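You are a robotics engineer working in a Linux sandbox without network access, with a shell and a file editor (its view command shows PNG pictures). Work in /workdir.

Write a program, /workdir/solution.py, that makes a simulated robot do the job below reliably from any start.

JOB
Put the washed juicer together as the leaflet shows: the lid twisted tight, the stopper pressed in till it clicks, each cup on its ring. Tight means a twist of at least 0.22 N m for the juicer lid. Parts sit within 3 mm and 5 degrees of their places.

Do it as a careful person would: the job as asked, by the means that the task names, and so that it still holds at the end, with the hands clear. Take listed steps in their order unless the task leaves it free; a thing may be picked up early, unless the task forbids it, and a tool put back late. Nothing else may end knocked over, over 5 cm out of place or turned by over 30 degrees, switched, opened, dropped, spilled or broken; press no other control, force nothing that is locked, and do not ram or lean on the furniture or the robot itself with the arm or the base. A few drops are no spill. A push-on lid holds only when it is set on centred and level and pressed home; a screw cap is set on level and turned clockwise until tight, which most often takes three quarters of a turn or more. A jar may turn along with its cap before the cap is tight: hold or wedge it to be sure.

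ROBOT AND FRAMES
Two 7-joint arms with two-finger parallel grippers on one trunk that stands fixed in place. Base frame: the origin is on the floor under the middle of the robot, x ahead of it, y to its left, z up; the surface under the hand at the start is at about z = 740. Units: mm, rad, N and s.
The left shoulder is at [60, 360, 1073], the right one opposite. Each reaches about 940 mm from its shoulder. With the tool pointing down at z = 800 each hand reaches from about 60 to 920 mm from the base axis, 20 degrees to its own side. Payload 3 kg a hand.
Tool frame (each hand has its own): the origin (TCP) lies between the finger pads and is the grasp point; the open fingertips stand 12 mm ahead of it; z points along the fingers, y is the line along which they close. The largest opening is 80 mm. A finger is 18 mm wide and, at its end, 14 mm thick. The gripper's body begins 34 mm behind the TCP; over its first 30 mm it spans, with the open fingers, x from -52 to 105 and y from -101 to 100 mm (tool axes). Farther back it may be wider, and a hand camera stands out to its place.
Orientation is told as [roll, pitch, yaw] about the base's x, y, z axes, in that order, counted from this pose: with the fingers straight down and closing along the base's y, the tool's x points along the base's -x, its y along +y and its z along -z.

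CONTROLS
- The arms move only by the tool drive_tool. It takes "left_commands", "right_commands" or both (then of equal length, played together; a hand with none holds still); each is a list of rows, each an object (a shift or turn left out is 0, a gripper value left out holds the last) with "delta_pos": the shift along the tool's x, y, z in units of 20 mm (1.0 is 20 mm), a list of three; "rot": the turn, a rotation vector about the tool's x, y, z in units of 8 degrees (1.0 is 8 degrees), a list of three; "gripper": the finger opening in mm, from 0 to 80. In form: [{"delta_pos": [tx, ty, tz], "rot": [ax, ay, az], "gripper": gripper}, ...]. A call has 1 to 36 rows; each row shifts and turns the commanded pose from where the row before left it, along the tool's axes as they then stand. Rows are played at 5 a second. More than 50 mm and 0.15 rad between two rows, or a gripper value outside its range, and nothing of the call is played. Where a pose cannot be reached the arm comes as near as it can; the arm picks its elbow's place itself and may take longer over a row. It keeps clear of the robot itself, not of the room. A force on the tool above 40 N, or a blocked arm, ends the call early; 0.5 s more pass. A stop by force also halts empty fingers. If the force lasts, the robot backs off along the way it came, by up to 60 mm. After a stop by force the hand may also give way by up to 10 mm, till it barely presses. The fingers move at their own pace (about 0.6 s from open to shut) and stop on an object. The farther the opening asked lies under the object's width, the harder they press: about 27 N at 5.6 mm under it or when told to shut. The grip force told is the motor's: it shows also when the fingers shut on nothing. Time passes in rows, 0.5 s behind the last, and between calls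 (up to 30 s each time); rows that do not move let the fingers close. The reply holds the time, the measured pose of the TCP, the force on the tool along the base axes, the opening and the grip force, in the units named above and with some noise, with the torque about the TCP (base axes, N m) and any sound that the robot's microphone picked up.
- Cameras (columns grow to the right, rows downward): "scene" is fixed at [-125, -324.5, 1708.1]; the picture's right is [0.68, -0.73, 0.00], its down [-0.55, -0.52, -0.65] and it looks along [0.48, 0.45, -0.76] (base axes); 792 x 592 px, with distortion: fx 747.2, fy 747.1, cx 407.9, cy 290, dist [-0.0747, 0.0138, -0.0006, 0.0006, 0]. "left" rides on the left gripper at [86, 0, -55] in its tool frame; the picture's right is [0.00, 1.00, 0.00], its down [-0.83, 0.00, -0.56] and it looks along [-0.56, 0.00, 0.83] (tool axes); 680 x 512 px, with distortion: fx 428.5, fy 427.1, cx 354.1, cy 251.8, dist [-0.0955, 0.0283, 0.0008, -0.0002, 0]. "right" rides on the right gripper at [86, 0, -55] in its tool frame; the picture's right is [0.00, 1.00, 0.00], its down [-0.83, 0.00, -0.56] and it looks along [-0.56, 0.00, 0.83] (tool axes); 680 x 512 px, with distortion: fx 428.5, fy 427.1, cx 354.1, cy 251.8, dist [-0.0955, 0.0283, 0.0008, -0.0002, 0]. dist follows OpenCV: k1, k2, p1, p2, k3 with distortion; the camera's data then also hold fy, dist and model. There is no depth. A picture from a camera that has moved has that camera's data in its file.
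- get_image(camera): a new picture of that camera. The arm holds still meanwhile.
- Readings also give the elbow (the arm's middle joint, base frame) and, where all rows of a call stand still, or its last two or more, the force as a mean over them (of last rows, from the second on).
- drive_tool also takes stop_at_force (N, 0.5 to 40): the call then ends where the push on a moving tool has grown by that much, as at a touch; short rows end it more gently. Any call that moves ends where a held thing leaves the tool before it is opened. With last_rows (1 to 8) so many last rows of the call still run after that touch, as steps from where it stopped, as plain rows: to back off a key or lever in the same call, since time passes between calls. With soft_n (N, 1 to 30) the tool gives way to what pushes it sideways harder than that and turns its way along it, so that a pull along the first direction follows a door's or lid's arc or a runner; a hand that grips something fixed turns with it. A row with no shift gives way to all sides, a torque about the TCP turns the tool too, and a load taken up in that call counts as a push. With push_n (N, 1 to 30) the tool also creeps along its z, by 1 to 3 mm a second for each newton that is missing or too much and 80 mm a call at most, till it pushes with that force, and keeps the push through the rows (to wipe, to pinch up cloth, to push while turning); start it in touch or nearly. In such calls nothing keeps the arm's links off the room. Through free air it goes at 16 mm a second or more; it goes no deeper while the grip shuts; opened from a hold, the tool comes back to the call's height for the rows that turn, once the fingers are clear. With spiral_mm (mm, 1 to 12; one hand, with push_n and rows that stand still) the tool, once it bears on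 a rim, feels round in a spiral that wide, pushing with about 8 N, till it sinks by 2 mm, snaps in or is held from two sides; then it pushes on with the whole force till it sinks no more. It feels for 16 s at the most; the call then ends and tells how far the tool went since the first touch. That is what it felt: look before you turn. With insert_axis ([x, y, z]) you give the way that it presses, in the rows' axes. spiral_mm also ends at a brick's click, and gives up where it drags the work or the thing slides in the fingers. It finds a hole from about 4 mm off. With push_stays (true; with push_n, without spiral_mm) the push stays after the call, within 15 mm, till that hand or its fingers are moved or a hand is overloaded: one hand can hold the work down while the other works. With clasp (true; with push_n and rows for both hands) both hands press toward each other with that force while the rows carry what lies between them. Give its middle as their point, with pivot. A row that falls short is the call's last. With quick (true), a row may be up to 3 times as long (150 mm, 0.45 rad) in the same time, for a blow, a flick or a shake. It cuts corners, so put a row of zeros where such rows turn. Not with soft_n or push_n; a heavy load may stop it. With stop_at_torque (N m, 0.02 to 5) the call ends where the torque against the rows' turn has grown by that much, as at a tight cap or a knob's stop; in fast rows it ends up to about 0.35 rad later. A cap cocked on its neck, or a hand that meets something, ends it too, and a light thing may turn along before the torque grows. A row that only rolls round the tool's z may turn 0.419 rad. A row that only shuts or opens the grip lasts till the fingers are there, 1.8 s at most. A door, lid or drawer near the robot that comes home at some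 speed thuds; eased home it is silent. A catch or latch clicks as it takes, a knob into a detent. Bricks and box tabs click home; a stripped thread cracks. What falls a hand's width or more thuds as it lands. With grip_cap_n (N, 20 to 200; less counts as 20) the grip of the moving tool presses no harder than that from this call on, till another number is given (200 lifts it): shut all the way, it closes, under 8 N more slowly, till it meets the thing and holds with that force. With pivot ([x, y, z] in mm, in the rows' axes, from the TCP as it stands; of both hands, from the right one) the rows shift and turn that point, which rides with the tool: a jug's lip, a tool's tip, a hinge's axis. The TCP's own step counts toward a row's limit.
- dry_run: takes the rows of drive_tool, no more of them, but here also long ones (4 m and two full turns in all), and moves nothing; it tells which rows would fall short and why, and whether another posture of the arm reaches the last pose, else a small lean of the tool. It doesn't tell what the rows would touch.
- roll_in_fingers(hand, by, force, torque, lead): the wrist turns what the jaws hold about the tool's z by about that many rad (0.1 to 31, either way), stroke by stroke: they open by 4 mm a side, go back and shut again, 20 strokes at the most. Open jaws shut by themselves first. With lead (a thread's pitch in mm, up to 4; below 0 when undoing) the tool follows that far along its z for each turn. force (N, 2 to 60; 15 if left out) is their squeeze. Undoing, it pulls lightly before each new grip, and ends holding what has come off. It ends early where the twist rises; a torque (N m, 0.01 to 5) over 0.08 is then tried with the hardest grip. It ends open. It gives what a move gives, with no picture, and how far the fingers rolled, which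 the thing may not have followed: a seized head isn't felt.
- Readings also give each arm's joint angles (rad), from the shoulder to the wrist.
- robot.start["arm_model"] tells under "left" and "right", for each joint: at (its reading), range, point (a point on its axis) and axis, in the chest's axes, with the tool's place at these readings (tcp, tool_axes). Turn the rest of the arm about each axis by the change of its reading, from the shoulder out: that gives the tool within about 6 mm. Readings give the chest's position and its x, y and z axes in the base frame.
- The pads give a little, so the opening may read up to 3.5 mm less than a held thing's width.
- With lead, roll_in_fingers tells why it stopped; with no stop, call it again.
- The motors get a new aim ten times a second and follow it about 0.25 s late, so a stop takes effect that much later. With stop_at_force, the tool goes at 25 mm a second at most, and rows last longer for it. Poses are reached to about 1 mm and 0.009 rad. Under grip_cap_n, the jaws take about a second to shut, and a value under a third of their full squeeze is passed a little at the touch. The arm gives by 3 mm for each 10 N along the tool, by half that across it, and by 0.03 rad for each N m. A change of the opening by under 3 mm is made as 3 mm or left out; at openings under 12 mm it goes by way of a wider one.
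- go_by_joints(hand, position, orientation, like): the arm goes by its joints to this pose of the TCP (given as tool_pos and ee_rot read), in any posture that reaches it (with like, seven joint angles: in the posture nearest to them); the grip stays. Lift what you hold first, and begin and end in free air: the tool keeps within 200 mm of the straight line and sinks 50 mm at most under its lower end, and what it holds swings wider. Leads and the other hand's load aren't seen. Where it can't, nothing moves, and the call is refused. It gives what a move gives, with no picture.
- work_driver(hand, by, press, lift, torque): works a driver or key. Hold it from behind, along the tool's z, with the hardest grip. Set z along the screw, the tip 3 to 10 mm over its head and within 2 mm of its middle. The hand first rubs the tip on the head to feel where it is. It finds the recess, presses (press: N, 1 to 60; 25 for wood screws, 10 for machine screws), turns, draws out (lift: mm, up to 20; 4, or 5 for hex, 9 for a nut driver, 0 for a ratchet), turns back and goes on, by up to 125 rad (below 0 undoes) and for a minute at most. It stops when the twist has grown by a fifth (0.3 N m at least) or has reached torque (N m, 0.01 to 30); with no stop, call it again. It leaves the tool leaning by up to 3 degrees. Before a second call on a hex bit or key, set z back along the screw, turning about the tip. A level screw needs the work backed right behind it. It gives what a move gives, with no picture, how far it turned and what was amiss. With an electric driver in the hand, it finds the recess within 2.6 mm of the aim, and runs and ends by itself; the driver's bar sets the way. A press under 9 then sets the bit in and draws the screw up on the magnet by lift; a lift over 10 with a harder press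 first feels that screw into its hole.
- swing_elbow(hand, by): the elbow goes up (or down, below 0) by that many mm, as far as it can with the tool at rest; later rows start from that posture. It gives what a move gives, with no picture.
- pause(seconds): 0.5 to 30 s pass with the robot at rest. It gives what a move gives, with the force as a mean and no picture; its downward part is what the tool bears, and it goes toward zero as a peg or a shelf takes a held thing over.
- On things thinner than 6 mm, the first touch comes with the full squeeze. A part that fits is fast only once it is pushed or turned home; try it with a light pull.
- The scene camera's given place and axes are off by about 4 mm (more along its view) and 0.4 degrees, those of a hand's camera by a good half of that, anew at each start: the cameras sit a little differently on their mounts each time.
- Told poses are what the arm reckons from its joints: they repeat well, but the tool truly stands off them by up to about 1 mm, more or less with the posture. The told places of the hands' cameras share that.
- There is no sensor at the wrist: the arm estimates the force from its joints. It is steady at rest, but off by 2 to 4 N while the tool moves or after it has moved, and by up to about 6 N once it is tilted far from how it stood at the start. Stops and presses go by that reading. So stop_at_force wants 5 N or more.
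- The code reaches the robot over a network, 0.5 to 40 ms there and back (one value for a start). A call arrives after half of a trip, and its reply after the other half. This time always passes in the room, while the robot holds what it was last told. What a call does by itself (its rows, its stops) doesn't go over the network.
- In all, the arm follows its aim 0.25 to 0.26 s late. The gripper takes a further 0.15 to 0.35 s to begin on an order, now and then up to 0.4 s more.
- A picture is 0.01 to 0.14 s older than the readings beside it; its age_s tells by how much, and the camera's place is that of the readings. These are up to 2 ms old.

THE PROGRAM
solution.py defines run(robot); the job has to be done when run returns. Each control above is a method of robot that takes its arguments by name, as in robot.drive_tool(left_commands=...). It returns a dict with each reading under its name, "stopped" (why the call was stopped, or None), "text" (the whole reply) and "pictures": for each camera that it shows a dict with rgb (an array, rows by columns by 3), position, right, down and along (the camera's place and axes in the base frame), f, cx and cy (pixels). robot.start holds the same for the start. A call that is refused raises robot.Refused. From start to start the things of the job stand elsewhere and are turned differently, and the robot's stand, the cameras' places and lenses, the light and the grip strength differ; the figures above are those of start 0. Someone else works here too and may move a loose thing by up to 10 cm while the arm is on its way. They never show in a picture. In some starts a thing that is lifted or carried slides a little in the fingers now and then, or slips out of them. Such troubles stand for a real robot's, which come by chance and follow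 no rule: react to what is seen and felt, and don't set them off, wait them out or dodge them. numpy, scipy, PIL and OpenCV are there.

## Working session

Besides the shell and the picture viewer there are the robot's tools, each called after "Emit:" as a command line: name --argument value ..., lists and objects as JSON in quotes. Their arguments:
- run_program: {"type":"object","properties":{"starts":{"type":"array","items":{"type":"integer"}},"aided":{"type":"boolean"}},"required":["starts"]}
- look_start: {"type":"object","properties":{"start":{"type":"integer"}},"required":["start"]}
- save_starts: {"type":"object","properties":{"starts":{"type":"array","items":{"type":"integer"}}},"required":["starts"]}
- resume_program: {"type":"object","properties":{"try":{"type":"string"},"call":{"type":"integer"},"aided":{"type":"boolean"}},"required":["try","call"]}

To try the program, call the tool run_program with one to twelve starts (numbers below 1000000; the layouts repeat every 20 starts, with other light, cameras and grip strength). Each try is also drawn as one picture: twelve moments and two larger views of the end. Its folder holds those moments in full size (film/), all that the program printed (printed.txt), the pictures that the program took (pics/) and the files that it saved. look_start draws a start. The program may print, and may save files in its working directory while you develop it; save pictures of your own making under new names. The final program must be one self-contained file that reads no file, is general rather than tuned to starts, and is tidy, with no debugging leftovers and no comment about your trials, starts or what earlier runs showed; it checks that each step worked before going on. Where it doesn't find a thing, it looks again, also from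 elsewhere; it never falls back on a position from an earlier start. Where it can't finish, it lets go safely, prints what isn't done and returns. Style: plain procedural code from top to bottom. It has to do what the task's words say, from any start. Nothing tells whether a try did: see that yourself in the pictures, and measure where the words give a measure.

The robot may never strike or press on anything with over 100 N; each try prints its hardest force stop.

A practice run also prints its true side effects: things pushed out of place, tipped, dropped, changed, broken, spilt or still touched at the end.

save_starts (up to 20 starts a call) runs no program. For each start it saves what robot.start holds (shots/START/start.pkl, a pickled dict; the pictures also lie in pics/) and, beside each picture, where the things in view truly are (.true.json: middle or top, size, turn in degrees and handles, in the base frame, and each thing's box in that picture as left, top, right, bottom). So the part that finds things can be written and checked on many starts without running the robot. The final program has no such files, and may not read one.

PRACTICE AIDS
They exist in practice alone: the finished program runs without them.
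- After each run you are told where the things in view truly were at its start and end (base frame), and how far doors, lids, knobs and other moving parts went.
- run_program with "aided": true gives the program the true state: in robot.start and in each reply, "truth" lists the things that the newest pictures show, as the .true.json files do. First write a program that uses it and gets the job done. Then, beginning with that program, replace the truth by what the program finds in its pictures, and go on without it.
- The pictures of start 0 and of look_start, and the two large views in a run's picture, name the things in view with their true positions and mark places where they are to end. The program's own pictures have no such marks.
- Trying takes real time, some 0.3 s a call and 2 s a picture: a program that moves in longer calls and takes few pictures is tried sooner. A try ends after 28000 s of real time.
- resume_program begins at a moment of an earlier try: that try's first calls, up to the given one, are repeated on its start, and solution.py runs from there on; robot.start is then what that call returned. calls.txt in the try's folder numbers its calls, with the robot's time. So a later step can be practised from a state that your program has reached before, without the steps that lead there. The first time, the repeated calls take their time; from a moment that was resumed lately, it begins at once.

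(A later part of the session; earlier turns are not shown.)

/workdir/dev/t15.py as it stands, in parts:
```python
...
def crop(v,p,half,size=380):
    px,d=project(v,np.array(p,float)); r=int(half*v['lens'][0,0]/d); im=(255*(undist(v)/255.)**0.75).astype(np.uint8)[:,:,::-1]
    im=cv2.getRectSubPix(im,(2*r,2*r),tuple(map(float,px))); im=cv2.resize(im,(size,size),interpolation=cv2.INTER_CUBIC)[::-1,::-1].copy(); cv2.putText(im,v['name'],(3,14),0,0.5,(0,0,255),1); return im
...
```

Emit:
run_program --starts '[242,243,244,245,246,247]'

```text
start 242: the program ran to its end; ended at 1042 s after 721 calls; force stops 0; side effects: none; picture: runs/047_start242/film.png
truly, at the start (base frame, mm): juicer motor middle [661.0, 61.0, 803.0], turned -88.0 degrees; juicer bowl middle [713.0, 340.0, 765.0], turned -68.0 degrees; shaft seal middle [776.0, 51.0, 746.0], turned 7.0 degrees; sweeper cage middle [507.0, 174.0, 767.0], turned -168.0 degrees; juice strainer middle [530.0, 413.0, 772.0], turned 52.0 degrees; juicer auger middle [491.0, -35.0, 777.0], turned -101.0 degrees; feed hopper middle [749.0, -387.0, 762.0], turned 112.0 degrees; food pusher middle [520.0, -369.0, 784.0], turned 93.0 degrees; pulp gate middle [561.0, -34.0, 756.0], turned 149.0 degrees; juice cup middle [716.0, 512.0, 778.0], turned 43.0 degrees; pulp cup middle [597.0, -305.0, 778.0], turned 178.0 degrees; juicer lid middle [661.0, -165.0, 787.0], turned -105.0 degrees; spout stopper middle [529.0, -175.0, 752.0], turned -39.0 degrees; stopper block middle [535.0, 50.0, 749.0], turned -90.0 degrees
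truly, at the end (base frame, mm): juicer motor middle [661.0, 61.0, 803.0], turned -88.0 degrees; juicer bowl middle [658.0, 63.0, 860.0], turned -90.0 degrees; sweeper cage middle [662.0, 59.0, 866.0], turned 178.0 degrees; juice strainer middle [661.0, 60.0, 871.0], turned 101.0 degrees; juicer auger middle [661.0, 61.0, 885.0], turned -99.0 degrees; feed hopper middle [661.0, 60.0, 980.0], turned 173.0 degrees; food pusher middle [661.0, 60.0, 972.0], turned 124.0 degrees; pulp gate middle [662.0, -22.0, 864.0], turned 91.0 degrees; juice cup middle [657.0, 161.0, 785.0], turned -135.0 degrees; pulp cup middle [666.0, -39.0, 785.0], turned -41.0 degrees; juicer lid middle [661.0, 60.0, 922.0], turned 60.0 degrees; spout stopper middle [661.0, 149.0, 865.0], turned -111.0 degrees
Trouble: the bowl is not in the left hand
Trouble: the lid is not in the right hand
Trouble: the pulp cup is not in the right hand
The juicer is put together.

start 243: the program ran to its end; ended at 744 s after 592 calls; force stops 0; side effects: none; picture: runs/047_start243/film.png
truly, at the start (base frame, mm): juicer motor middle [518.0, 47.0, 803.0], turned -88.0 degrees; juicer bowl middle [594.0, 347.0, 765.0], turned -85.0 degrees; shaft seal middle [317.0, 69.0, 746.0], turned -78.0 degrees; sweeper cage middle [412.0, 297.0, 767.0], turned -90.0 degrees; juice strainer middle [455.0, 407.0, 772.0], turned 174.0 degrees; juicer auger middle [476.0, -349.0, 777.0], turned -97.0 degrees; feed hopper middle [642.0, -343.0, 762.0], turned -63.0 degrees; food pusher middle [480.0, -261.0, 784.0], turned 22.0 degrees; pulp gate middle [741.0, -212.0, 756.0], turned 28.0 degrees; juice cup middle [563.0, 513.0, 778.0], turned 70.0 degrees; pulp cup middle [606.0, -157.0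, 778.0], turned -52.0 degrees; juicer lid middle [333.0, -154.0, 787.0], turned 96.0 degrees; spout stopper middle [625.0, 106.0, 752.0], turned 138.0 degrees; juicer leaflet middle [806.0, 56.0, 873.0], turned -91.0 degrees; stopper block middle [385.0, 50.0, 749.0], turned -90.0 degrees
truly, at the end (base frame, mm): juicer motor middle [518.0, 47.0, 803.0], turned -88.0 degrees; juicer bowl middle [513.0, 50.0, 860.0], turned -88.0 degrees; sweeper cage middle [517.0, 48.0, 866.0], turned -149.0 degrees; juice strainer middle [517.0, 49.0, 871.0], turned 116.0 degrees; juicer auger middle [517.0, 47.0, 885.0], turned -92.0 degrees; feed hopper middle [516.0, 47.0, 980.0], turned -107.0 degrees; food pusher middle [516.0, 47.0, 972.0], turned 23.0 degrees; pulp gate middle [519.0, -34.0, 864.0], turned 92.0 degrees; juice cup middle [514.0, 147.0, 785.0], turned -168.0 degrees; pulp cup middle [521.0, -53.0, 785.0], turned -80.0 degrees; juicer lid middle [517.0, 48.0, 922.0], turned -82.0 degrees; spout stopper middle [514.0, 136.0, 865.0], turned -172.0 degrees
The juicer is put together.

start 244: the program ran to its end; ended at 765 s after 612 calls; force stops 0; side effects: none; picture: runs/047_start244/film.png
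truly, at the start (base frame, mm): juicer motor middle [557.0, 13.0, 803.0], turned -91.0 degrees; juicer bowl middle [644.0, 291.0, 765.0], turned -80.0 degrees; shaft seal middle [343.0, -13.0, 746.0], turned -55.0 degrees; sweeper cage middle [499.0, 254.0, 767.0], turned 69.0 degrees; juice strainer middle [479.0, 406.0, 772.0], turned 130.0 degrees; juicer auger middle [413.0, -139.0, 777.0], turned -95.0 degrees; feed hopper middle [624.0, -441.0, 762.0], turned -54.0 degrees; food pusher middle [415.0, -221.0, 784.0], turned -75.0 degrees; pulp gate middle [441.0, 125.0, 756.0], turned 94.0 degrees; juice cup middle [792.0, 436.0, 778.0], turned 165.0 degrees; pulp cup middle [450.0, -375.0, 778.0], turned 176.0 degrees; juicer lid middle [592.0, -271.0, 787.0], turned 84.0 degrees; spout stopper middle [595.0, -171.0, 752.0], turned 141.0 degrees; juicer leaflet middle [832.0, -55.0, 873.0], turned -78.0 degrees; stopper block middle [435.0, 0.0, 749.0], turned -90.0 degrees
truly, at the end (base frame, mm): juicer motor middle [557.0, 13.0, 803.0], turned -91.0 degrees; juicer bowl middle [553.0, 16.0, 860.0], turned -92.0 degrees; sweeper cage middle [556.0, 13.0, 866.0], turned 22.0 degrees; juice strainer middle [556.0, 13.0, 871.0], turned 83.0 degrees; juicer auger middle [557.0, 12.0, 885.0], turned -94.0 degrees; feed hopper middle [556.0, 13.0, 980.0], turned -54.0 degrees; food pusher middle [556.0, 13.0, 972.0], turned -75.0 degrees; pulp gate middle [554.0, -69.0, 864.0], turned -93.0 degrees; juice cup middle [558.0, 113.0, 785.0], turned -16.0 degrees; pulp cup middle [555.0, -87.0, 785.0], turned 100.0 degrees; juicer lid middle [557.0, 13.0, 922.0], turned -98.0 degrees; spout stopper middle [560.0, 102.0, 865.0], turned -67.0 degrees
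Trouble: the seal is not in the left hand
The juicer is put together.

start 245: the program ran to its end; ended at 749 s after 585 calls; force stops 0; side effects: none; picture: runs/047_start245/film.png
truly, at the start (base frame, mm): juicer motor middle [626.0, -21.0, 803.0], turned -90.0 degrees; juicer bowl middle [716.0, 300.0, 765.0], turned -112.0 degrees; shaft seal middle [411.0, 142.0, 746.0], turned 143.0 degrees; sweeper cage middle [558.0, 257.0, 767.0], turned 99.0 degrees; juice strainer middle [500.0, 452.0, 772.0], turned -91.0 degrees; juicer auger middle [406.0, -13.0, 777.0], turned -141.0 degrees; feed hopper middle [618.0, -442.0, 762.0], turned 71.0 degrees; food pusher middle [392.0, -216.0, 784.0], turned -176.0 degrees; pulp gate middle [725.0, -10.0, 756.0], turned 26.0 degrees; juice cup middle [430.0, 265.0, 778.0], turned -53.0 degrees; pulp cup middle [536.0, -318.0, 778.0], turned 12.0 degrees; juicer lid middle [663.0, -265.0, 787.0], turned 80.0 degrees; spout stopper middle [474.0, 134.0, 752.0], turned 65.0 degrees; juicer leaflet middle [886.0, -73.0, 873.0], turned -83.0 degrees; stopper block middle [485.0, 0.0, 749.0], turned -90.0 degrees
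truly, at the end (base frame, mm): juicer motor middle [626.0, -21.0, 803.0], turned -90.0 degrees; juicer bowl middle [621.0, -19.0, 860.0], turned -92.0 degrees; sweeper cage middle [625.0, -21.0, 866.0], turned 127.0 degrees; juice strainer middle [625.0, -22.0, 871.0], turned -153.0 degrees; juicer auger middle [625.0, -22.0, 885.0], turned -148.0 degrees; feed hopper middle [624.0, -21.0, 980.0], turned 70.0 degrees; food pusher middle [624.0, -21.0, 972.0], turned -176.0 degrees; pulp gate middle [621.0, -104.0, 864.0], turned 86.0 degrees; juice cup middle [626.0, 78.0, 785.0], turned 22.0 degrees; pulp cup middle [625.0, -122.0, 785.0], turned -48.0 degrees; juicer lid middle [625.0, -22.0, 922.0], turned -103.0 degrees; spout stopper middle [629.0, 67.0, 865.0], turned 97.0 degrees
The juicer is put together.

start 246: the program ran to its end; ended at 713 s after 578 calls; force stops 0; side effects: none; picture: runs/047_start246/film.png
truly, at the start (base frame, mm): juicer motor middle [528.0, -15.0, 803.0], turned -89.0 degrees; juicer bowl middle [575.0, 343.0, 765.0], turned -94.0 degrees; sweeper cage middle [348.0, 129.0, 767.0], turned 160.0 degrees; juice strainer middle [398.0, 384.0, 772.0], turned 111.0 degrees; juicer auger middle [387.0, -130.0, 777.0], turned 84.0 degrees; feed hopper middle [459.0, -422.0, 762.0], turned 94.0 degrees; food pusher middle [375.0, -230.0, 784.0], turned -73.0 degrees; pulp gate middle [630.0, -98.0, 756.0], turned -168.0 degrees; juice cup middle [608.0, 499.0, 778.0], turned -8.0 degrees; pulp cup middle [480.0, -236.0, 778.0], turned -57.0 degrees; juicer lid middle [598.0, -266.0, 787.0], turned 83.0 degrees; stopper block middle [385.0, 0.0, 749.0], turned -90.0 degrees; juicer leaflet middle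 [772.0, 40.0, 873.0], turned -94.0 degrees
truly, at the end (base frame, mm): juicer motor middle [528.0, -15.0, 803.0], turned -89.0 degrees; juicer bowl middle [523.0, -12.0, 860.0], turned -90.0 degrees; sweeper cage middle [526.0, -16.0, 866.0], turned 145.0 degrees; juice strainer middle [526.0, -15.0, 871.0], turned 49.0 degrees; juicer auger middle [527.0, -15.0, 885.0], turned 86.0 degrees; feed hopper middle [526.0, -15.0, 980.0], turned 157.0 degrees; food pusher middle [526.0, -15.0, 972.0], turned -72.0 degrees; pulp gate middle [526.0, -97.0, 864.0], turned -90.0 degrees; juice cup middle [527.0, 85.0, 785.0], turned 143.0 degrees; pulp cup middle [528.0, -115.0, 785.0], turned -132.0 degrees; juicer lid middle [527.0, -15.0, 922.0], turned -97.0 degrees; spout stopper middle [527.0, 73.0, 865.0], turned 56.0 degrees
The juicer is put together.

start 247: the program ran to its end; ended at 834 s after 646 calls; force stops 0; side effects: none; picture: runs/047_start247/film.png
truly, at the start (base frame, mm): juicer motor middle [512.0, 45.0, 803.0], turned -92.0 degrees; juicer bowl middle [597.0, 325.0, 765.0], turned -112.0 degrees; shaft seal middle [334.0, -54.0, 746.0], turned -166.0 degrees; sweeper cage middle [343.0, 191.0, 767.0], turned -141.0 degrees; juice strainer middle [447.0, 358.0, 772.0], turned 84.0 degrees; juicer auger middle [320.0, -417.0, 777.0], turned 59.0 degrees; feed hopper middle [616.0, -390.0, 762.0], turned 175.0 degrees; food pusher middle [464.0, -340.0, 784.0], turned -124.0 degrees; pulp gate middle [388.0, -14.0, 756.0], turned 179.0 degrees; juice cup middle [418.0, 493.0, 778.0], turned 52.0 degrees; pulp cup middle [426.0, -224.0, 778.0], turned -53.0 degrees; juicer lid middle [555.0, -222.0, 787.0],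 turned 88.0 degrees; spout stopper middle [624.0, 18.0, 752.0], turned 166.0 degrees; juicer leaflet middle [768.0, -74.0, 873.0], turned -92.0 degrees; stopper block middle [385.0, 50.0, 749.0], turned -90.0 degrees
truly, at the end (base frame, mm): juicer motor middle [512.0, 45.0, 803.0], turned -92.0 degrees; juicer bowl middle [508.0, 47.0, 860.0], turned -93.0 degrees; sweeper cage middle [511.0, 43.0, 866.0], turned 172.0 degrees; juice strainer middle [511.0, 44.0, 871.0], turned 137.0 degrees; juicer auger middle [512.0, 45.0, 885.0], turned -25.0 degrees; feed hopper middle [511.0, 44.0, 980.0], turned -114.0 degrees; food pusher middle [511.0, 44.0, 971.0], turned -126.0 degrees; pulp gate middle [507.0, -38.0, 864.0], turned 86.0 degrees; juice cup middle [515.0, 145.0, 785.0], turned -175.0 degrees; pulp cup middle [508.0, -55.0, 785.0], turned -131.0 degrees; juicer lid middle [511.0, 44.0, 922.0], turned -94.0 degrees; spout stopper middle [516.0, 133.0, 865.0], turned 131.0 degrees
The juicer is put together.
```

```bash
cd /workdir; cp solution.py solution_047.py; cp -r src src_047; python - <<'E'
from PIL import Image
ims=[Image.open('/workdir/runs/047_start%d/film.png'%s).crop((50,600,590,1000)) for s in range(242,248)]
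W=Image.new('RGB',(1620,800))
for i,im in enumerate(ims): W.paste(im,(540*(i%3),400*(i//3)))
W.save('/workdir/pics/a.png')
E
```

```text
(no output)
```

View /workdir/pics/a.png

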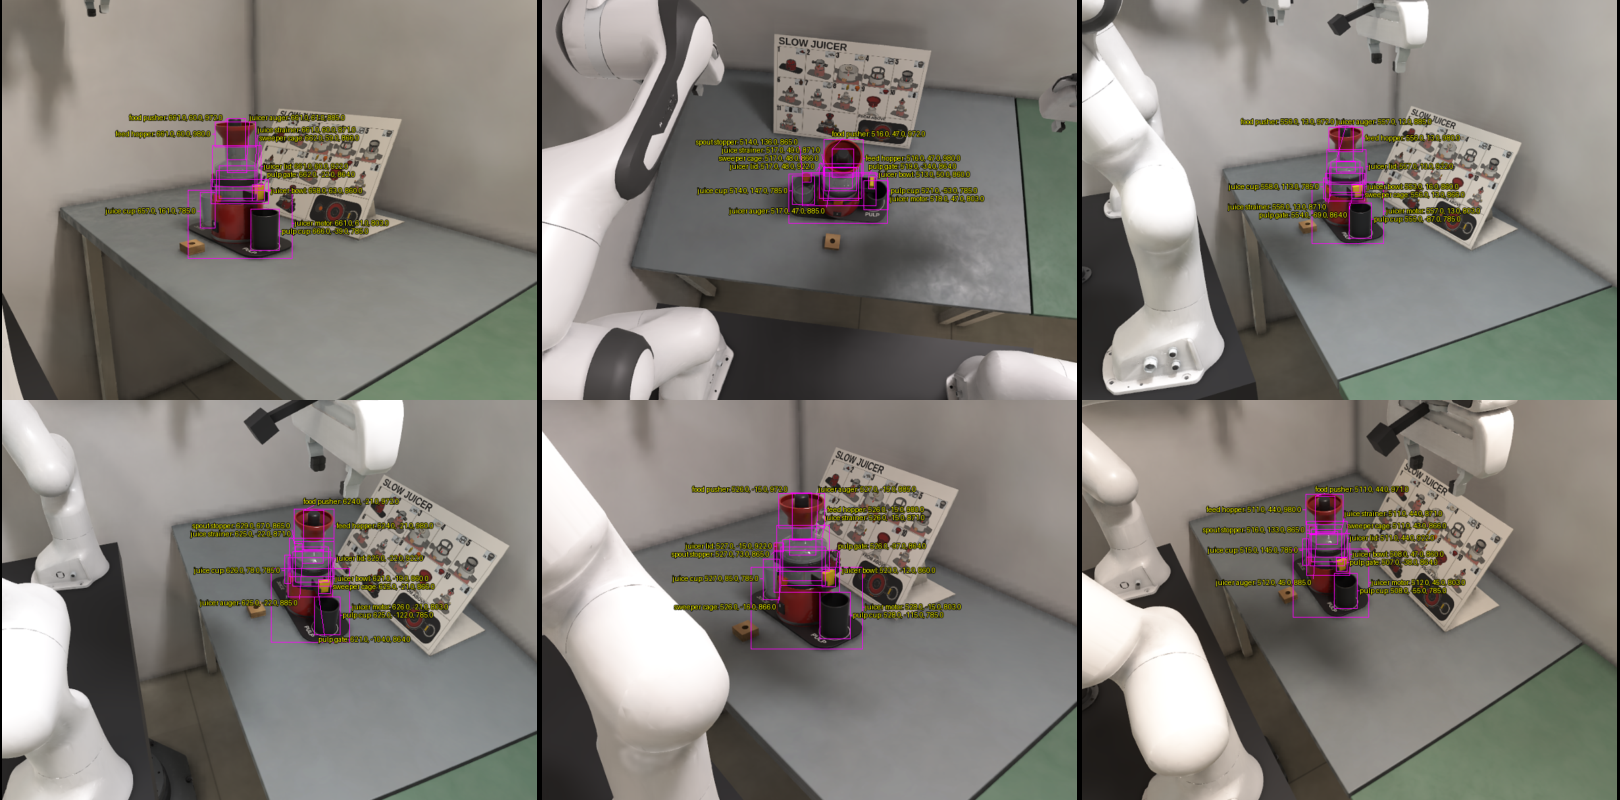

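Emit:
run_program --starts '[248,249,250,251,252,253]'

```text
start 248: the program ran to its end; ended at 826 s after 628 calls; force stops 0; side effects: none; picture: runs/048_start248/film.png
truly, at the start (base frame, mm): juicer motor middle [655.0, 97.0, 803.0], turned -88.0 degrees; juicer bowl middle [821.0, 393.0, 765.0], turned 0.0 degrees; shaft seal middle [479.0, 172.0, 746.0], turned -111.0 degrees; sweeper cage middle [538.0, 336.0, 767.0], turned -156.0 degrees; juice strainer middle [409.0, 536.0, 772.0], turned 94.0 degrees; juicer auger middle [489.0, -52.0, 777.0], turned 144.0 degrees; feed hopper middle [670.0, -340.0, 762.0], turned -155.0 degrees; food pusher middle [531.0, -148.0, 784.0], turned -12.0 degrees; pulp gate middle [415.0, 186.0, 756.0], turned -77.0 degrees; juice cup middle [542.0, 489.0, 778.0], turned 154.0 degrees; pulp cup middle [512.0, -338.0, 778.0], turned 75.0 degrees; juicer lid middle [653.0, -164.0, 787.0], turned 78.0 degrees; spout stopper middle [539.0, 43.0, 752.0], turned -1.0 degrees; stopper block middle [485.0, 100.0, 749.0], turned -90.0 degrees
truly, at the end (base frame, mm): juicer motor middle [655.0, 97.0, 803.0], turned -88.0 degrees; juicer bowl middle [651.0, 100.0, 860.0], turned -88.0 degrees; sweeper cage middle [654.0, 97.0, 866.0], turned 174.0 degrees; juice strainer middle [654.0, 98.0, 871.0], turned 36.0 degrees; juicer auger middle [655.0, 97.0, 885.0], turned 147.0 degrees; feed hopper middle [655.0, 97.0, 980.0], turned -154.0 degrees; food pusher middle [655.0, 97.0, 971.0], turned -9.0 degrees; pulp gate middle [656.0, 15.0, 864.0], turned -88.0 degrees; juice cup middle [653.0, 197.0, 785.0], turned -85.0 degrees; pulp cup middle [658.0, -3.0, 785.0], turned 2.0 degrees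; juicer lid middle [655.0, 97.0, 922.0], turned -100.0 degrees; spout stopper middle [652.0, 186.0, 865.0], turned -118.0 degrees
Trouble: the pusher is not in the left hand
Trouble: the pusher is not in the left hand
The juicer is put together.

start 249: the program ran to its end; ended at 826 s after 638 calls; force stops 0; side effects: none; picture: runs/048_start249/film.png
truly, at the start (base frame, mm): juicer motor middle [697.0, 72.0, 803.0], turned -76.0 degrees; juicer bowl middle [831.0, 360.0, 765.0], turned 114.0 degrees; shaft seal middle [468.0, 16.0, 746.0], turned -164.0 degrees; sweeper cage middle [568.0, 375.0, 767.0], turned 175.0 degrees; juice strainer middle [459.0, 152.0, 772.0], turned -151.0 degrees; juicer auger middle [536.0, -112.0, 777.0], turned -163.0 degrees; feed hopper middle [861.0, -346.0, 762.0], turned 118.0 degrees; food pusher middle [504.0, -245.0, 784.0], turned 131.0 degrees; pulp gate middle [545.0, 207.0, 756.0], turned 97.0 degrees; juice cup middle [644.0, 495.0, 778.0], turned 156.0 degrees; pulp cup middle [608.0, -332.0, 778.0], turned 34.0 degrees; juicer lid middle [678.0, -171.0, 787.0], turned 2.0 degrees; spout stopper middle [662.0, 264.0, 752.0], turned 1.0 degrees; juicer leaflet middle [924.0, -1.0, 873.0], turned -94.0 degrees; stopper block middle [535.0, 50.0, 749.0], turned -90.0 degrees
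truly, at the end (base frame, mm): juicer motor middle [697.0, 72.0, 803.0], turned -76.0 degrees; juicer bowl middle [692.0, 73.0, 860.0], turned -76.0 degrees; sweeper cage middle [697.0, 72.0, 866.0], turned -139.0 degrees; juice strainer middle [697.0, 71.0, 871.0], turned -76.0 degrees; juicer auger middle [697.0, 72.0, 885.0], turned 169.0 degrees; feed hopper middle [696.0, 71.0, 980.0], turned 175.0 degrees; food pusher middle [696.0, 71.0, 971.0], turned 145.0 degrees; pulp gate middle [716.0, -8.0, 864.0], turned 105.0 degrees; juice cup middle [673.0, 169.0, 785.0], turned -55.0 degrees; pulp cup middle [722.0, -26.0, 785.0], turned -101.0 degrees; juicer lid middle [696.0, 72.0, 922.0], turned -164.0 degrees; spout stopper middle [675.0, 157.0, 865.0], turned 0.0 degrees
Trouble: the auger is not in the left hand
Trouble: the hopper is not in the right hand
The juicer is put together.

start 250: the program ran to its end; ended at 961 s after 740 calls; force stops 0; side effects: none; picture: runs/048_start250/film.png
truly, at the start (base frame, mm): juicer motor middle [530.0, 7.0, 803.0], turned -89.0 degrees; juicer bowl middle [573.0, 289.0, 765.0], turned -87.0 degrees; shaft seal middle [311.0, 32.0, 746.0], turned 117.0 degrees; sweeper cage middle [337.0, 246.0, 767.0], turned 93.0 degrees; juice strainer middle [342.0, 379.0, 772.0], turned 44.0 degrees; juicer auger middle [348.0, -95.0, 777.0], turned 61.0 degrees; feed hopper middle [369.0, -196.0, 762.0], turned 178.0 degrees; food pusher middle [496.0, -426.0, 784.0], turned 33.0 degrees; pulp gate middle [636.0, 5.0, 756.0], turned -37.0 degrees; juice cup middle [528.0, 468.0, 778.0], turned -78.0 degrees; pulp cup middle [387.0, -447.0, 778.0], turned -82.0 degrees; juicer lid middle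 [514.0, -278.0, 787.0], turned 153.0 degrees; spout stopper middle [347.0, 85.0, 752.0], turned -12.0 degrees; juicer leaflet middle [767.0, 20.0, 873.0], turned -91.0 degrees; stopper block middle [385.0, 0.0, 749.0], turned -90.0 degrees
truly, at the end (base frame, mm): juicer motor middle [530.0, 7.0, 803.0], turned -89.0 degrees; juicer bowl middle [525.0, 10.0, 860.0], turned -91.0 degrees; sweeper cage middle [529.0, 7.0, 866.0], turned 45.0 degrees; juice strainer middle [529.0, 8.0, 871.0], turned -33.0 degrees; juicer auger middle [529.0, 7.0, 885.0], turned 30.0 degrees; feed hopper middle [530.0, 7.0, 980.0], turned -137.0 degrees; food pusher middle [530.0, 7.0, 971.0], turned 94.0 degrees; pulp gate middle [528.0, -75.0, 864.0], turned -91.0 degrees; juice cup middle [528.0, 107.0, 785.0], turned 43.0 degrees; pulp cup middle [531.0, -92.0, 785.0], turned 159.0 degrees; juicer lid middle [529.0, 7.0, 922.0], turned -28.0 degrees; spout stopper middle [530.0, 95.0, 865.0], turned 124.0 degrees
Trouble: the gate is not in the right hand
Trouble: the gate is not in the right hand
The juicer is put together.

start 251: the program ran to its end; ended at 1554 s after 1185 calls; force stops 0; side effects: none; picture: runs/048_start251/film.png
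truly, at the start (base frame, mm): juicer motor middle [568.0, 36.0, 803.0], turned -91.0 degrees; juicer bowl middle [581.0, 318.0, 765.0], turned -72.0 degrees; shaft seal middle [372.0, 114.0, 746.0], turned 92.0 degrees; sweeper cage middle [395.0, 245.0, 767.0], turned -93.0 degrees; juice strainer middle [377.0, 491.0, 772.0], turned -93.0 degrees; juicer auger middle [370.0, -208.0, 777.0], turned 86.0 degrees; feed hopper middle [678.0, -346.0, 762.0], turned 167.0 degrees; food pusher middle [466.0, -181.0, 784.0], turned 32.0 degrees; pulp gate middle [665.0, 122.0, 756.0], turned -126.0 degrees; juice cup middle [497.0, 517.0, 778.0], turned 13.0 degrees; pulp cup middle [497.0, -353.0, 778.0], turned 30.0 degrees; juicer lid middle [619.0, -187.0, 787.0], turned -101.0 degrees; spout stopper middle [411.0, -33.0, 752.0], turned -171.0 degrees; stopper block middle [435.0, 50.0, 749.0], turned -90.0 degrees; juicer leaflet middle [813.0, 125.0, 873.0], turned -84.0 degrees
truly, at the end (base frame, mm): juicer motor middle [568.0, 36.0, 803.0], turned -91.0 degrees; juicer bowl middle [564.0, 39.0, 860.0], turned -90.0 degrees; sweeper cage middle [569.0, 37.0, 866.0], turned -138.0 degrees; juice strainer middle [568.0, 36.0, 871.0], turned 176.0 degrees; juicer auger middle [568.0, 36.0, 885.0], turned 146.0 degrees; feed hopper middle [567.0, 36.0, 980.0], turned 165.0 degrees; food pusher middle [567.0, 36.0, 972.0], turned 32.0 degrees; pulp gate middle [567.0, -46.0, 864.0], turned -91.0 degrees; juice cup middle [569.0, 136.0, 785.0], turned 147.0 degrees; pulp cup middle [567.0, -65.0, 785.0], turned -46.0 degrees; juicer lid middle [568.0, 37.0, 922.0], turned 64.0 degrees; spout stopper middle [568.0, 125.0, 865.0], turned 111.0 degrees
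Trouble: the auger is not in the right hand
Trouble: the auger is not in the left hand
Trouble: the stopper is not where it was
Trouble: the stopper is not as wide as it should be
Trouble: the stopper is not as wide as it should be
Trouble: the stopper is not in the right hand
Trouble: the hopper is not in the right hand
The juicer is put together.

start 252: the program ran to its end; ended at 267 s after 130 calls; force stops 0; side effects: none; picture: runs/048_start252/film.png
truly, at the start (base frame, mm): juicer motor middle [741.0, 107.0, 803.0], turned -90.0 degrees; juicer bowl middle [936.0, 384.0, 765.0], turned -88.0 degrees; shaft seal middle [492.0, -86.0, 746.0], turned -62.0 degrees; sweeper cage middle [547.0, 223.0, 767.0], turned -130.0 degrees; juice strainer middle [575.0, 469.0, 772.0], turned 89.0 degrees; juicer auger middle [650.0, -150.0, 777.0], turned 88.0 degrees; feed hopper middle [661.0, -401.0, 762.0], turned 139.0 degrees; food pusher middle [545.0, -157.0, 784.0], turned -3.0 degrees; pulp gate middle [569.0, -80.0, 756.0], turned -158.0 degrees; juice cup middle [613.0, 364.0, 778.0], turned -129.0 degrees; pulp cup middle [760.0, -289.0, 778.0], turned -100.0 degrees; juicer lid middle [780.0, -169.0, 787.0], turned 79.0 degrees; spout stopper middle [595.0, -261.0, 752.0], turned 78.0 degrees; stopper block middle [585.0, 50.0, 749.0], turned -90.0 degrees
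truly, at the end (base frame, mm): juicer motor middle [741.0, 107.0, 803.0], turned -90.0 degrees; juicer bowl middle [949.0, 445.0, 765.0], turned -89.0 degrees; shaft seal middle [492.0, -86.0, 746.0], turned -62.0 degrees; sweeper cage middle [547.0, 223.0, 767.0], turned -130.0 degrees; juice strainer middle [575.0, 469.0, 772.0], turned 89.0 degrees; juicer auger middle [650.0, -150.0, 777.0], turned 88.0 degrees; feed hopper middle [661.0, -401.0, 762.0], turned 139.0 degrees; food pusher middle [545.0, -157.0, 784.0], turned -3.0 degrees; pulp gate middle [569.0, -80.0, 756.0], turned -158.0 degrees; juice cup middle [613.0, 364.0, 778.0], turned -129.0 degrees; pulp cup middle [760.0, -289.0, 778.0], turned -100.0 degrees; juicer lid middle [780.0, -169.0, 787.0], turned 79.0 degrees; spout stopper middle [595.0, -261.0, 752.0], turned 78.0 degrees
Trouble: the bowl is not where it was
Trouble: the left hand was stopped on its way
Trouble: the bowl is not in the left hand
Trouble: no clear way for the left hand
Trouble: no room on the table for the bowl
Trouble: no room on the table for the bowl
Trouble: no room on the table for the bowl
Trouble: no room on the table for the bowl
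Trouble: no room on the table for the bowl
Trouble: no room on the table for the bowl
Trouble: no room on the table for the bowl
Trouble: no room on the table for the bowl
Trouble: no room on the table for the bowl
Trouble: no room on the table for the bowl
Trouble: no room on the table for the bowl
Trouble: no room on the table for the bowl
Not done: put the bowl on, put the seal on, press the seal down, put the cage on, put the strainer on, put the auger on, put the lid on, twist the lid tight, put the gate on, put the stopper on, press the stopper in, put the hopper on, put the pusher on, put the pulp cup on, put the juice cup on

start 253: the program ran to its end; ended at 783 s after 632 calls; force stops 0; side effects: none; picture: runs/048_start253/film.png
truly, at the start (base frame, mm): juicer motor middle [520.0, 0.0, 803.0], turned -90.0 degrees; juicer bowl middle [691.0, 330.0, 765.0], turned -174.0 degrees; shaft seal middle [323.0, 257.0, 746.0], turned -173.0 degrees; sweeper cage middle [483.0, 238.0, 767.0], turned -130.0 degrees; juice strainer middle [372.0, 415.0, 772.0], turned 128.0 degrees; juicer auger middle [339.0, 78.0, 777.0], turned 115.0 degrees; feed hopper middle [500.0, -383.0, 762.0], turned 110.0 degrees; food pusher middle [648.0, -377.0, 784.0], turned -26.0 degrees; pulp gate middle [304.0, 153.0, 756.0], turned -103.0 degrees; juice cup middle [503.0, 364.0, 778.0], turned -119.0 degrees; pulp cup middle [368.0, -144.0, 778.0], turned 175.0 degrees; juicer lid middle [526.0, -243.0, 787.0], turned -167.0 degrees; spout stopper middle [617.0, -74.0, 752.0], turned 102.0 degrees; juicer leaflet middle [773.0, 33.0, 873.0], turned -92.0 degrees; stopper block middle [385.0, 0.0, 749.0], turned -90.0 degrees
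truly, at the end (base frame, mm): juicer motor middle [520.0, 0.0, 803.0], turned -90.0 degrees; juicer bowl middle [515.0, 3.0, 860.0], turned -91.0 degrees; sweeper cage middle [519.0, 0.0, 866.0], turned -178.0 degrees; juice strainer middle [519.0, 0.0, 871.0], turned 66.0 degrees; juicer auger middle [520.0, 0.0, 885.0], turned 92.0 degrees; feed hopper middle [520.0, 0.0, 980.0], turned 168.0 degrees; food pusher middle [520.0, 0.0, 972.0], turned 12.0 degrees; pulp gate middle [517.0, -82.0, 864.0], turned 88.0 degrees; juice cup middle [521.0, 100.0, 785.0], turned -44.0 degrees; pulp cup middle [520.0, -99.0, 785.0], turned 145.0 degrees; juicer lid middle [519.0, 0.0, 922.0], turned 11.0 degrees; spout stopper middle [521.0, 89.0, 865.0], turned -122.0 degrees
Trouble: the seal is not in the right hand
The juicer is put together.
```

```bash
cd /workdir; cmp solution.py solution_047.py && echo same; ls runs | tail -15; cat runs/048_start252/printed.txt | head -60; wc -l src/*
```

```text
same
046_start239
046_start240
046_start241
047_start242
047_start243
047_start244
047_start245
047_start246
047_start247
048_start248
048_start249
048_start250
048_start251
048_start252
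048_start253
Trouble: the bowl is not where it was
Trouble: the left hand was stopped on its way
Trouble: the bowl is not in the left hand
Trouble: no clear way for the left hand
Trouble: no room on the table for the bowl
Trouble: no room on the table for the bowl
Trouble: no room on the table for the bowl
Trouble: no room on the table for the bowl
Trouble: no room on the table for the bowl
Trouble: no room on the table for the bowl
Trouble: no room on the table for the bowl
Trouble: no room on the table for the bowl
Trouble: no room on the table for the bowl
Trouble: no room on the table for the bowl
Trouble: no room on the table for the bowl
Trouble: no room on the table for the bowl
Not done: put the bowl on, put the seal on, press the seal down, put the cage on, put the strainer on, put the auger on, put the lid on, twist the lid tight, put the gate on, put the stopper on, press the stopper in, put the hopper on, put the pusher on, put the pulp cup on, put the juice cup on
   84 src/a_head.py
  178 src/b_shapes.py
  198 src/c_vision.py
  209 src/d_search.py
  304 src/e_arms.py
  266 src/f_plan.py
  217 src/g_look.py
  429 src/h_job.py
 1885 total
```

```bash
cd /workdir; ls runs/048_start252 runs/048_start252/pics runs/048_start252/film; cat runs/048_start252/calls.txt | cut -c1-260 | head -120
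```

```text
runs/048_start252:
calls.txt
film
film.png
pics
printed.txt
solution.py

runs/048_start252/film:
00_0s.png
01_12s.png
02_24s.png
03_36s.png
04_75s.png
05_87s.png
06_131s.png
07_154s.png
08_174s.png
09_212s.png
10_238s.png
11_267s.png

runs/048_start252/pics:
000_left.json
000_left.png
000_right.json
000_right.png
000_scene.json
000_scene.png
008_left.json
008_left.png
011_left.json
011_left.png
014_left.json
014_left.png
018_left.json
018_left.png
021_left.json
021_left.png
024_left.json
024_left.png
028_left.json
028_left.png
031_left.json
031_left.png
040_right.json
040_right.png
043_right.json
043_right.png
046_right.json
046_right.png
050_right.json
050_right.png
053_right.json
053_right.png
057_right.json
057_right.png
060_right.json
060_right.png
063_right.json
063_right.png
077_left.json
077_left.png
084_left.json
084_left.png
088_left.json
088_left.png
102_left.json
102_left.png
106_left.json
106_left.png
120_left.json
120_left.png
127_left.json
127_left.png
130_left.json
130_left.png
1 0.1 s dry_run
2 1.4 s drive_tool
3 3.1 s drive_tool
4 3.1 s dry_run
5 3.9 s drive_tool
6 6.4 s drive_tool
7 6.4 s get_image
8 6.6 s dry_run
9 9.1 s drive_tool
10 9.1 s get_image
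11 9.3 s dry_run
12 10.5 s drive_tool
13 10.5 s get_image
14 10.7 s dry_run
15 12.3 s drive_tool
16 12.3 s get_image
17 12.5 s dry_run
18 14.3 s drive_tool
19 14.3 s get_image
20 14.5 s dry_run
21 16.0 s drive_tool
22 16.0 s get_image
23 16.2 s dry_run
24 17.4 s drive_tool
25 17.4 s get_image
26 17.6 s dry_run
27 20.7 s drive_tool
28 20.7 s get_image
29 20.9 s dry_run
30 24.1 s drive_tool
31 25.6 s drive_tool
32 25.6 s dry_run
33 27.1 s drive_tool
34 29.6 s drive_tool
35 29.6 s get_image
36 29.8 s dry_run
37 32.3 s drive_tool
38 32.3 s get_image
39 32.5 s dry_run
40 33.8 s drive_tool
41 33.8 s get_image
42 34.0 s dry_run
43 35.5 s drive_tool
44 35.5 s get_image
45 35.8 s dry_run
46 38.2 s drive_tool
47 38.3 s get_image
48 38.5 s dry_run
49 40.8 s drive_tool
50 40.8 s get_image
51 41.0 s dry_run
52 42.1 s drive_tool
53 42.1 s get_image
54 42.3 s dry_run
55 45.5 s drive_tool
56 45.5 s get_image
57 75.5 s dry_run
58 78.8 s drive_tool
59 81.1 s drive_tool
60 82.4 s drive_tool
61 82.4 s dry_run
62 83.8 s drive_tool
63 85.1 s drive_tool
64 86.8 s drive_tool
65 88.7 s drive_tool
66 90.3 s drive_tool
67 90.3 s get_image
68 93.7 s drive_tool
69 94.9 s drive_tool
70 94.9 s dry_run
71 95.8 s drive_tool
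72 97.6 s drive_tool
73 97.6 s get_image
74 97.8 s dry_run
75 100.0 s drive_tool
76 100.0 s get_image
77 131.5 s drive_tool
78 131.5 s dry_run
79 134.0 s drive_tool
80 136.7 s drive_tool
81 139.0 s drive_tool
82 142.7 s drive_tool
83 154.5 s dry_run
84 155.8 s drive_tool
85 156.7 s go_by_joints
86 158.2 s drive_tool
87 158.3 s get_image
88 160.3 s drive_tool
89 162.9 s drive_tool
90 162.9 s get_image
91 163.8 s drive_tool
92 164.5 s drive_tool
93 165.8 s drive_tool
94 166.9 s drive_tool
95 168.1 s dry_run
96 169.2 s drive_tool
97 171.2 s pause
98 174.2 s drive_tool
99 175.6 s drive_tool
100 175.6 s dry_run
101 176.5 s drive_tool
102 178.0 s drive_tool
103 178.0 s get_image
104 200.5 s drive_tool
105 200.6 s dry_run
106 202.1 s drive_tool
107 203.6 s drive_tool
108 204.5 s go_by_joints
109 204.5 s get_image
110 206.4 s drive_tool
111 208.9 s drive_tool
112 208.9 s get_image
113 209.8 s drive_tool
114 211.5 s drive_tool
115 212.7 s drive_tool
116 216.8 s drive_tool
117 220.1 s drive_tool
118 223.2 s drive_tool
119 226.3 s drive_tool
120 229.3 s drive_tool
```

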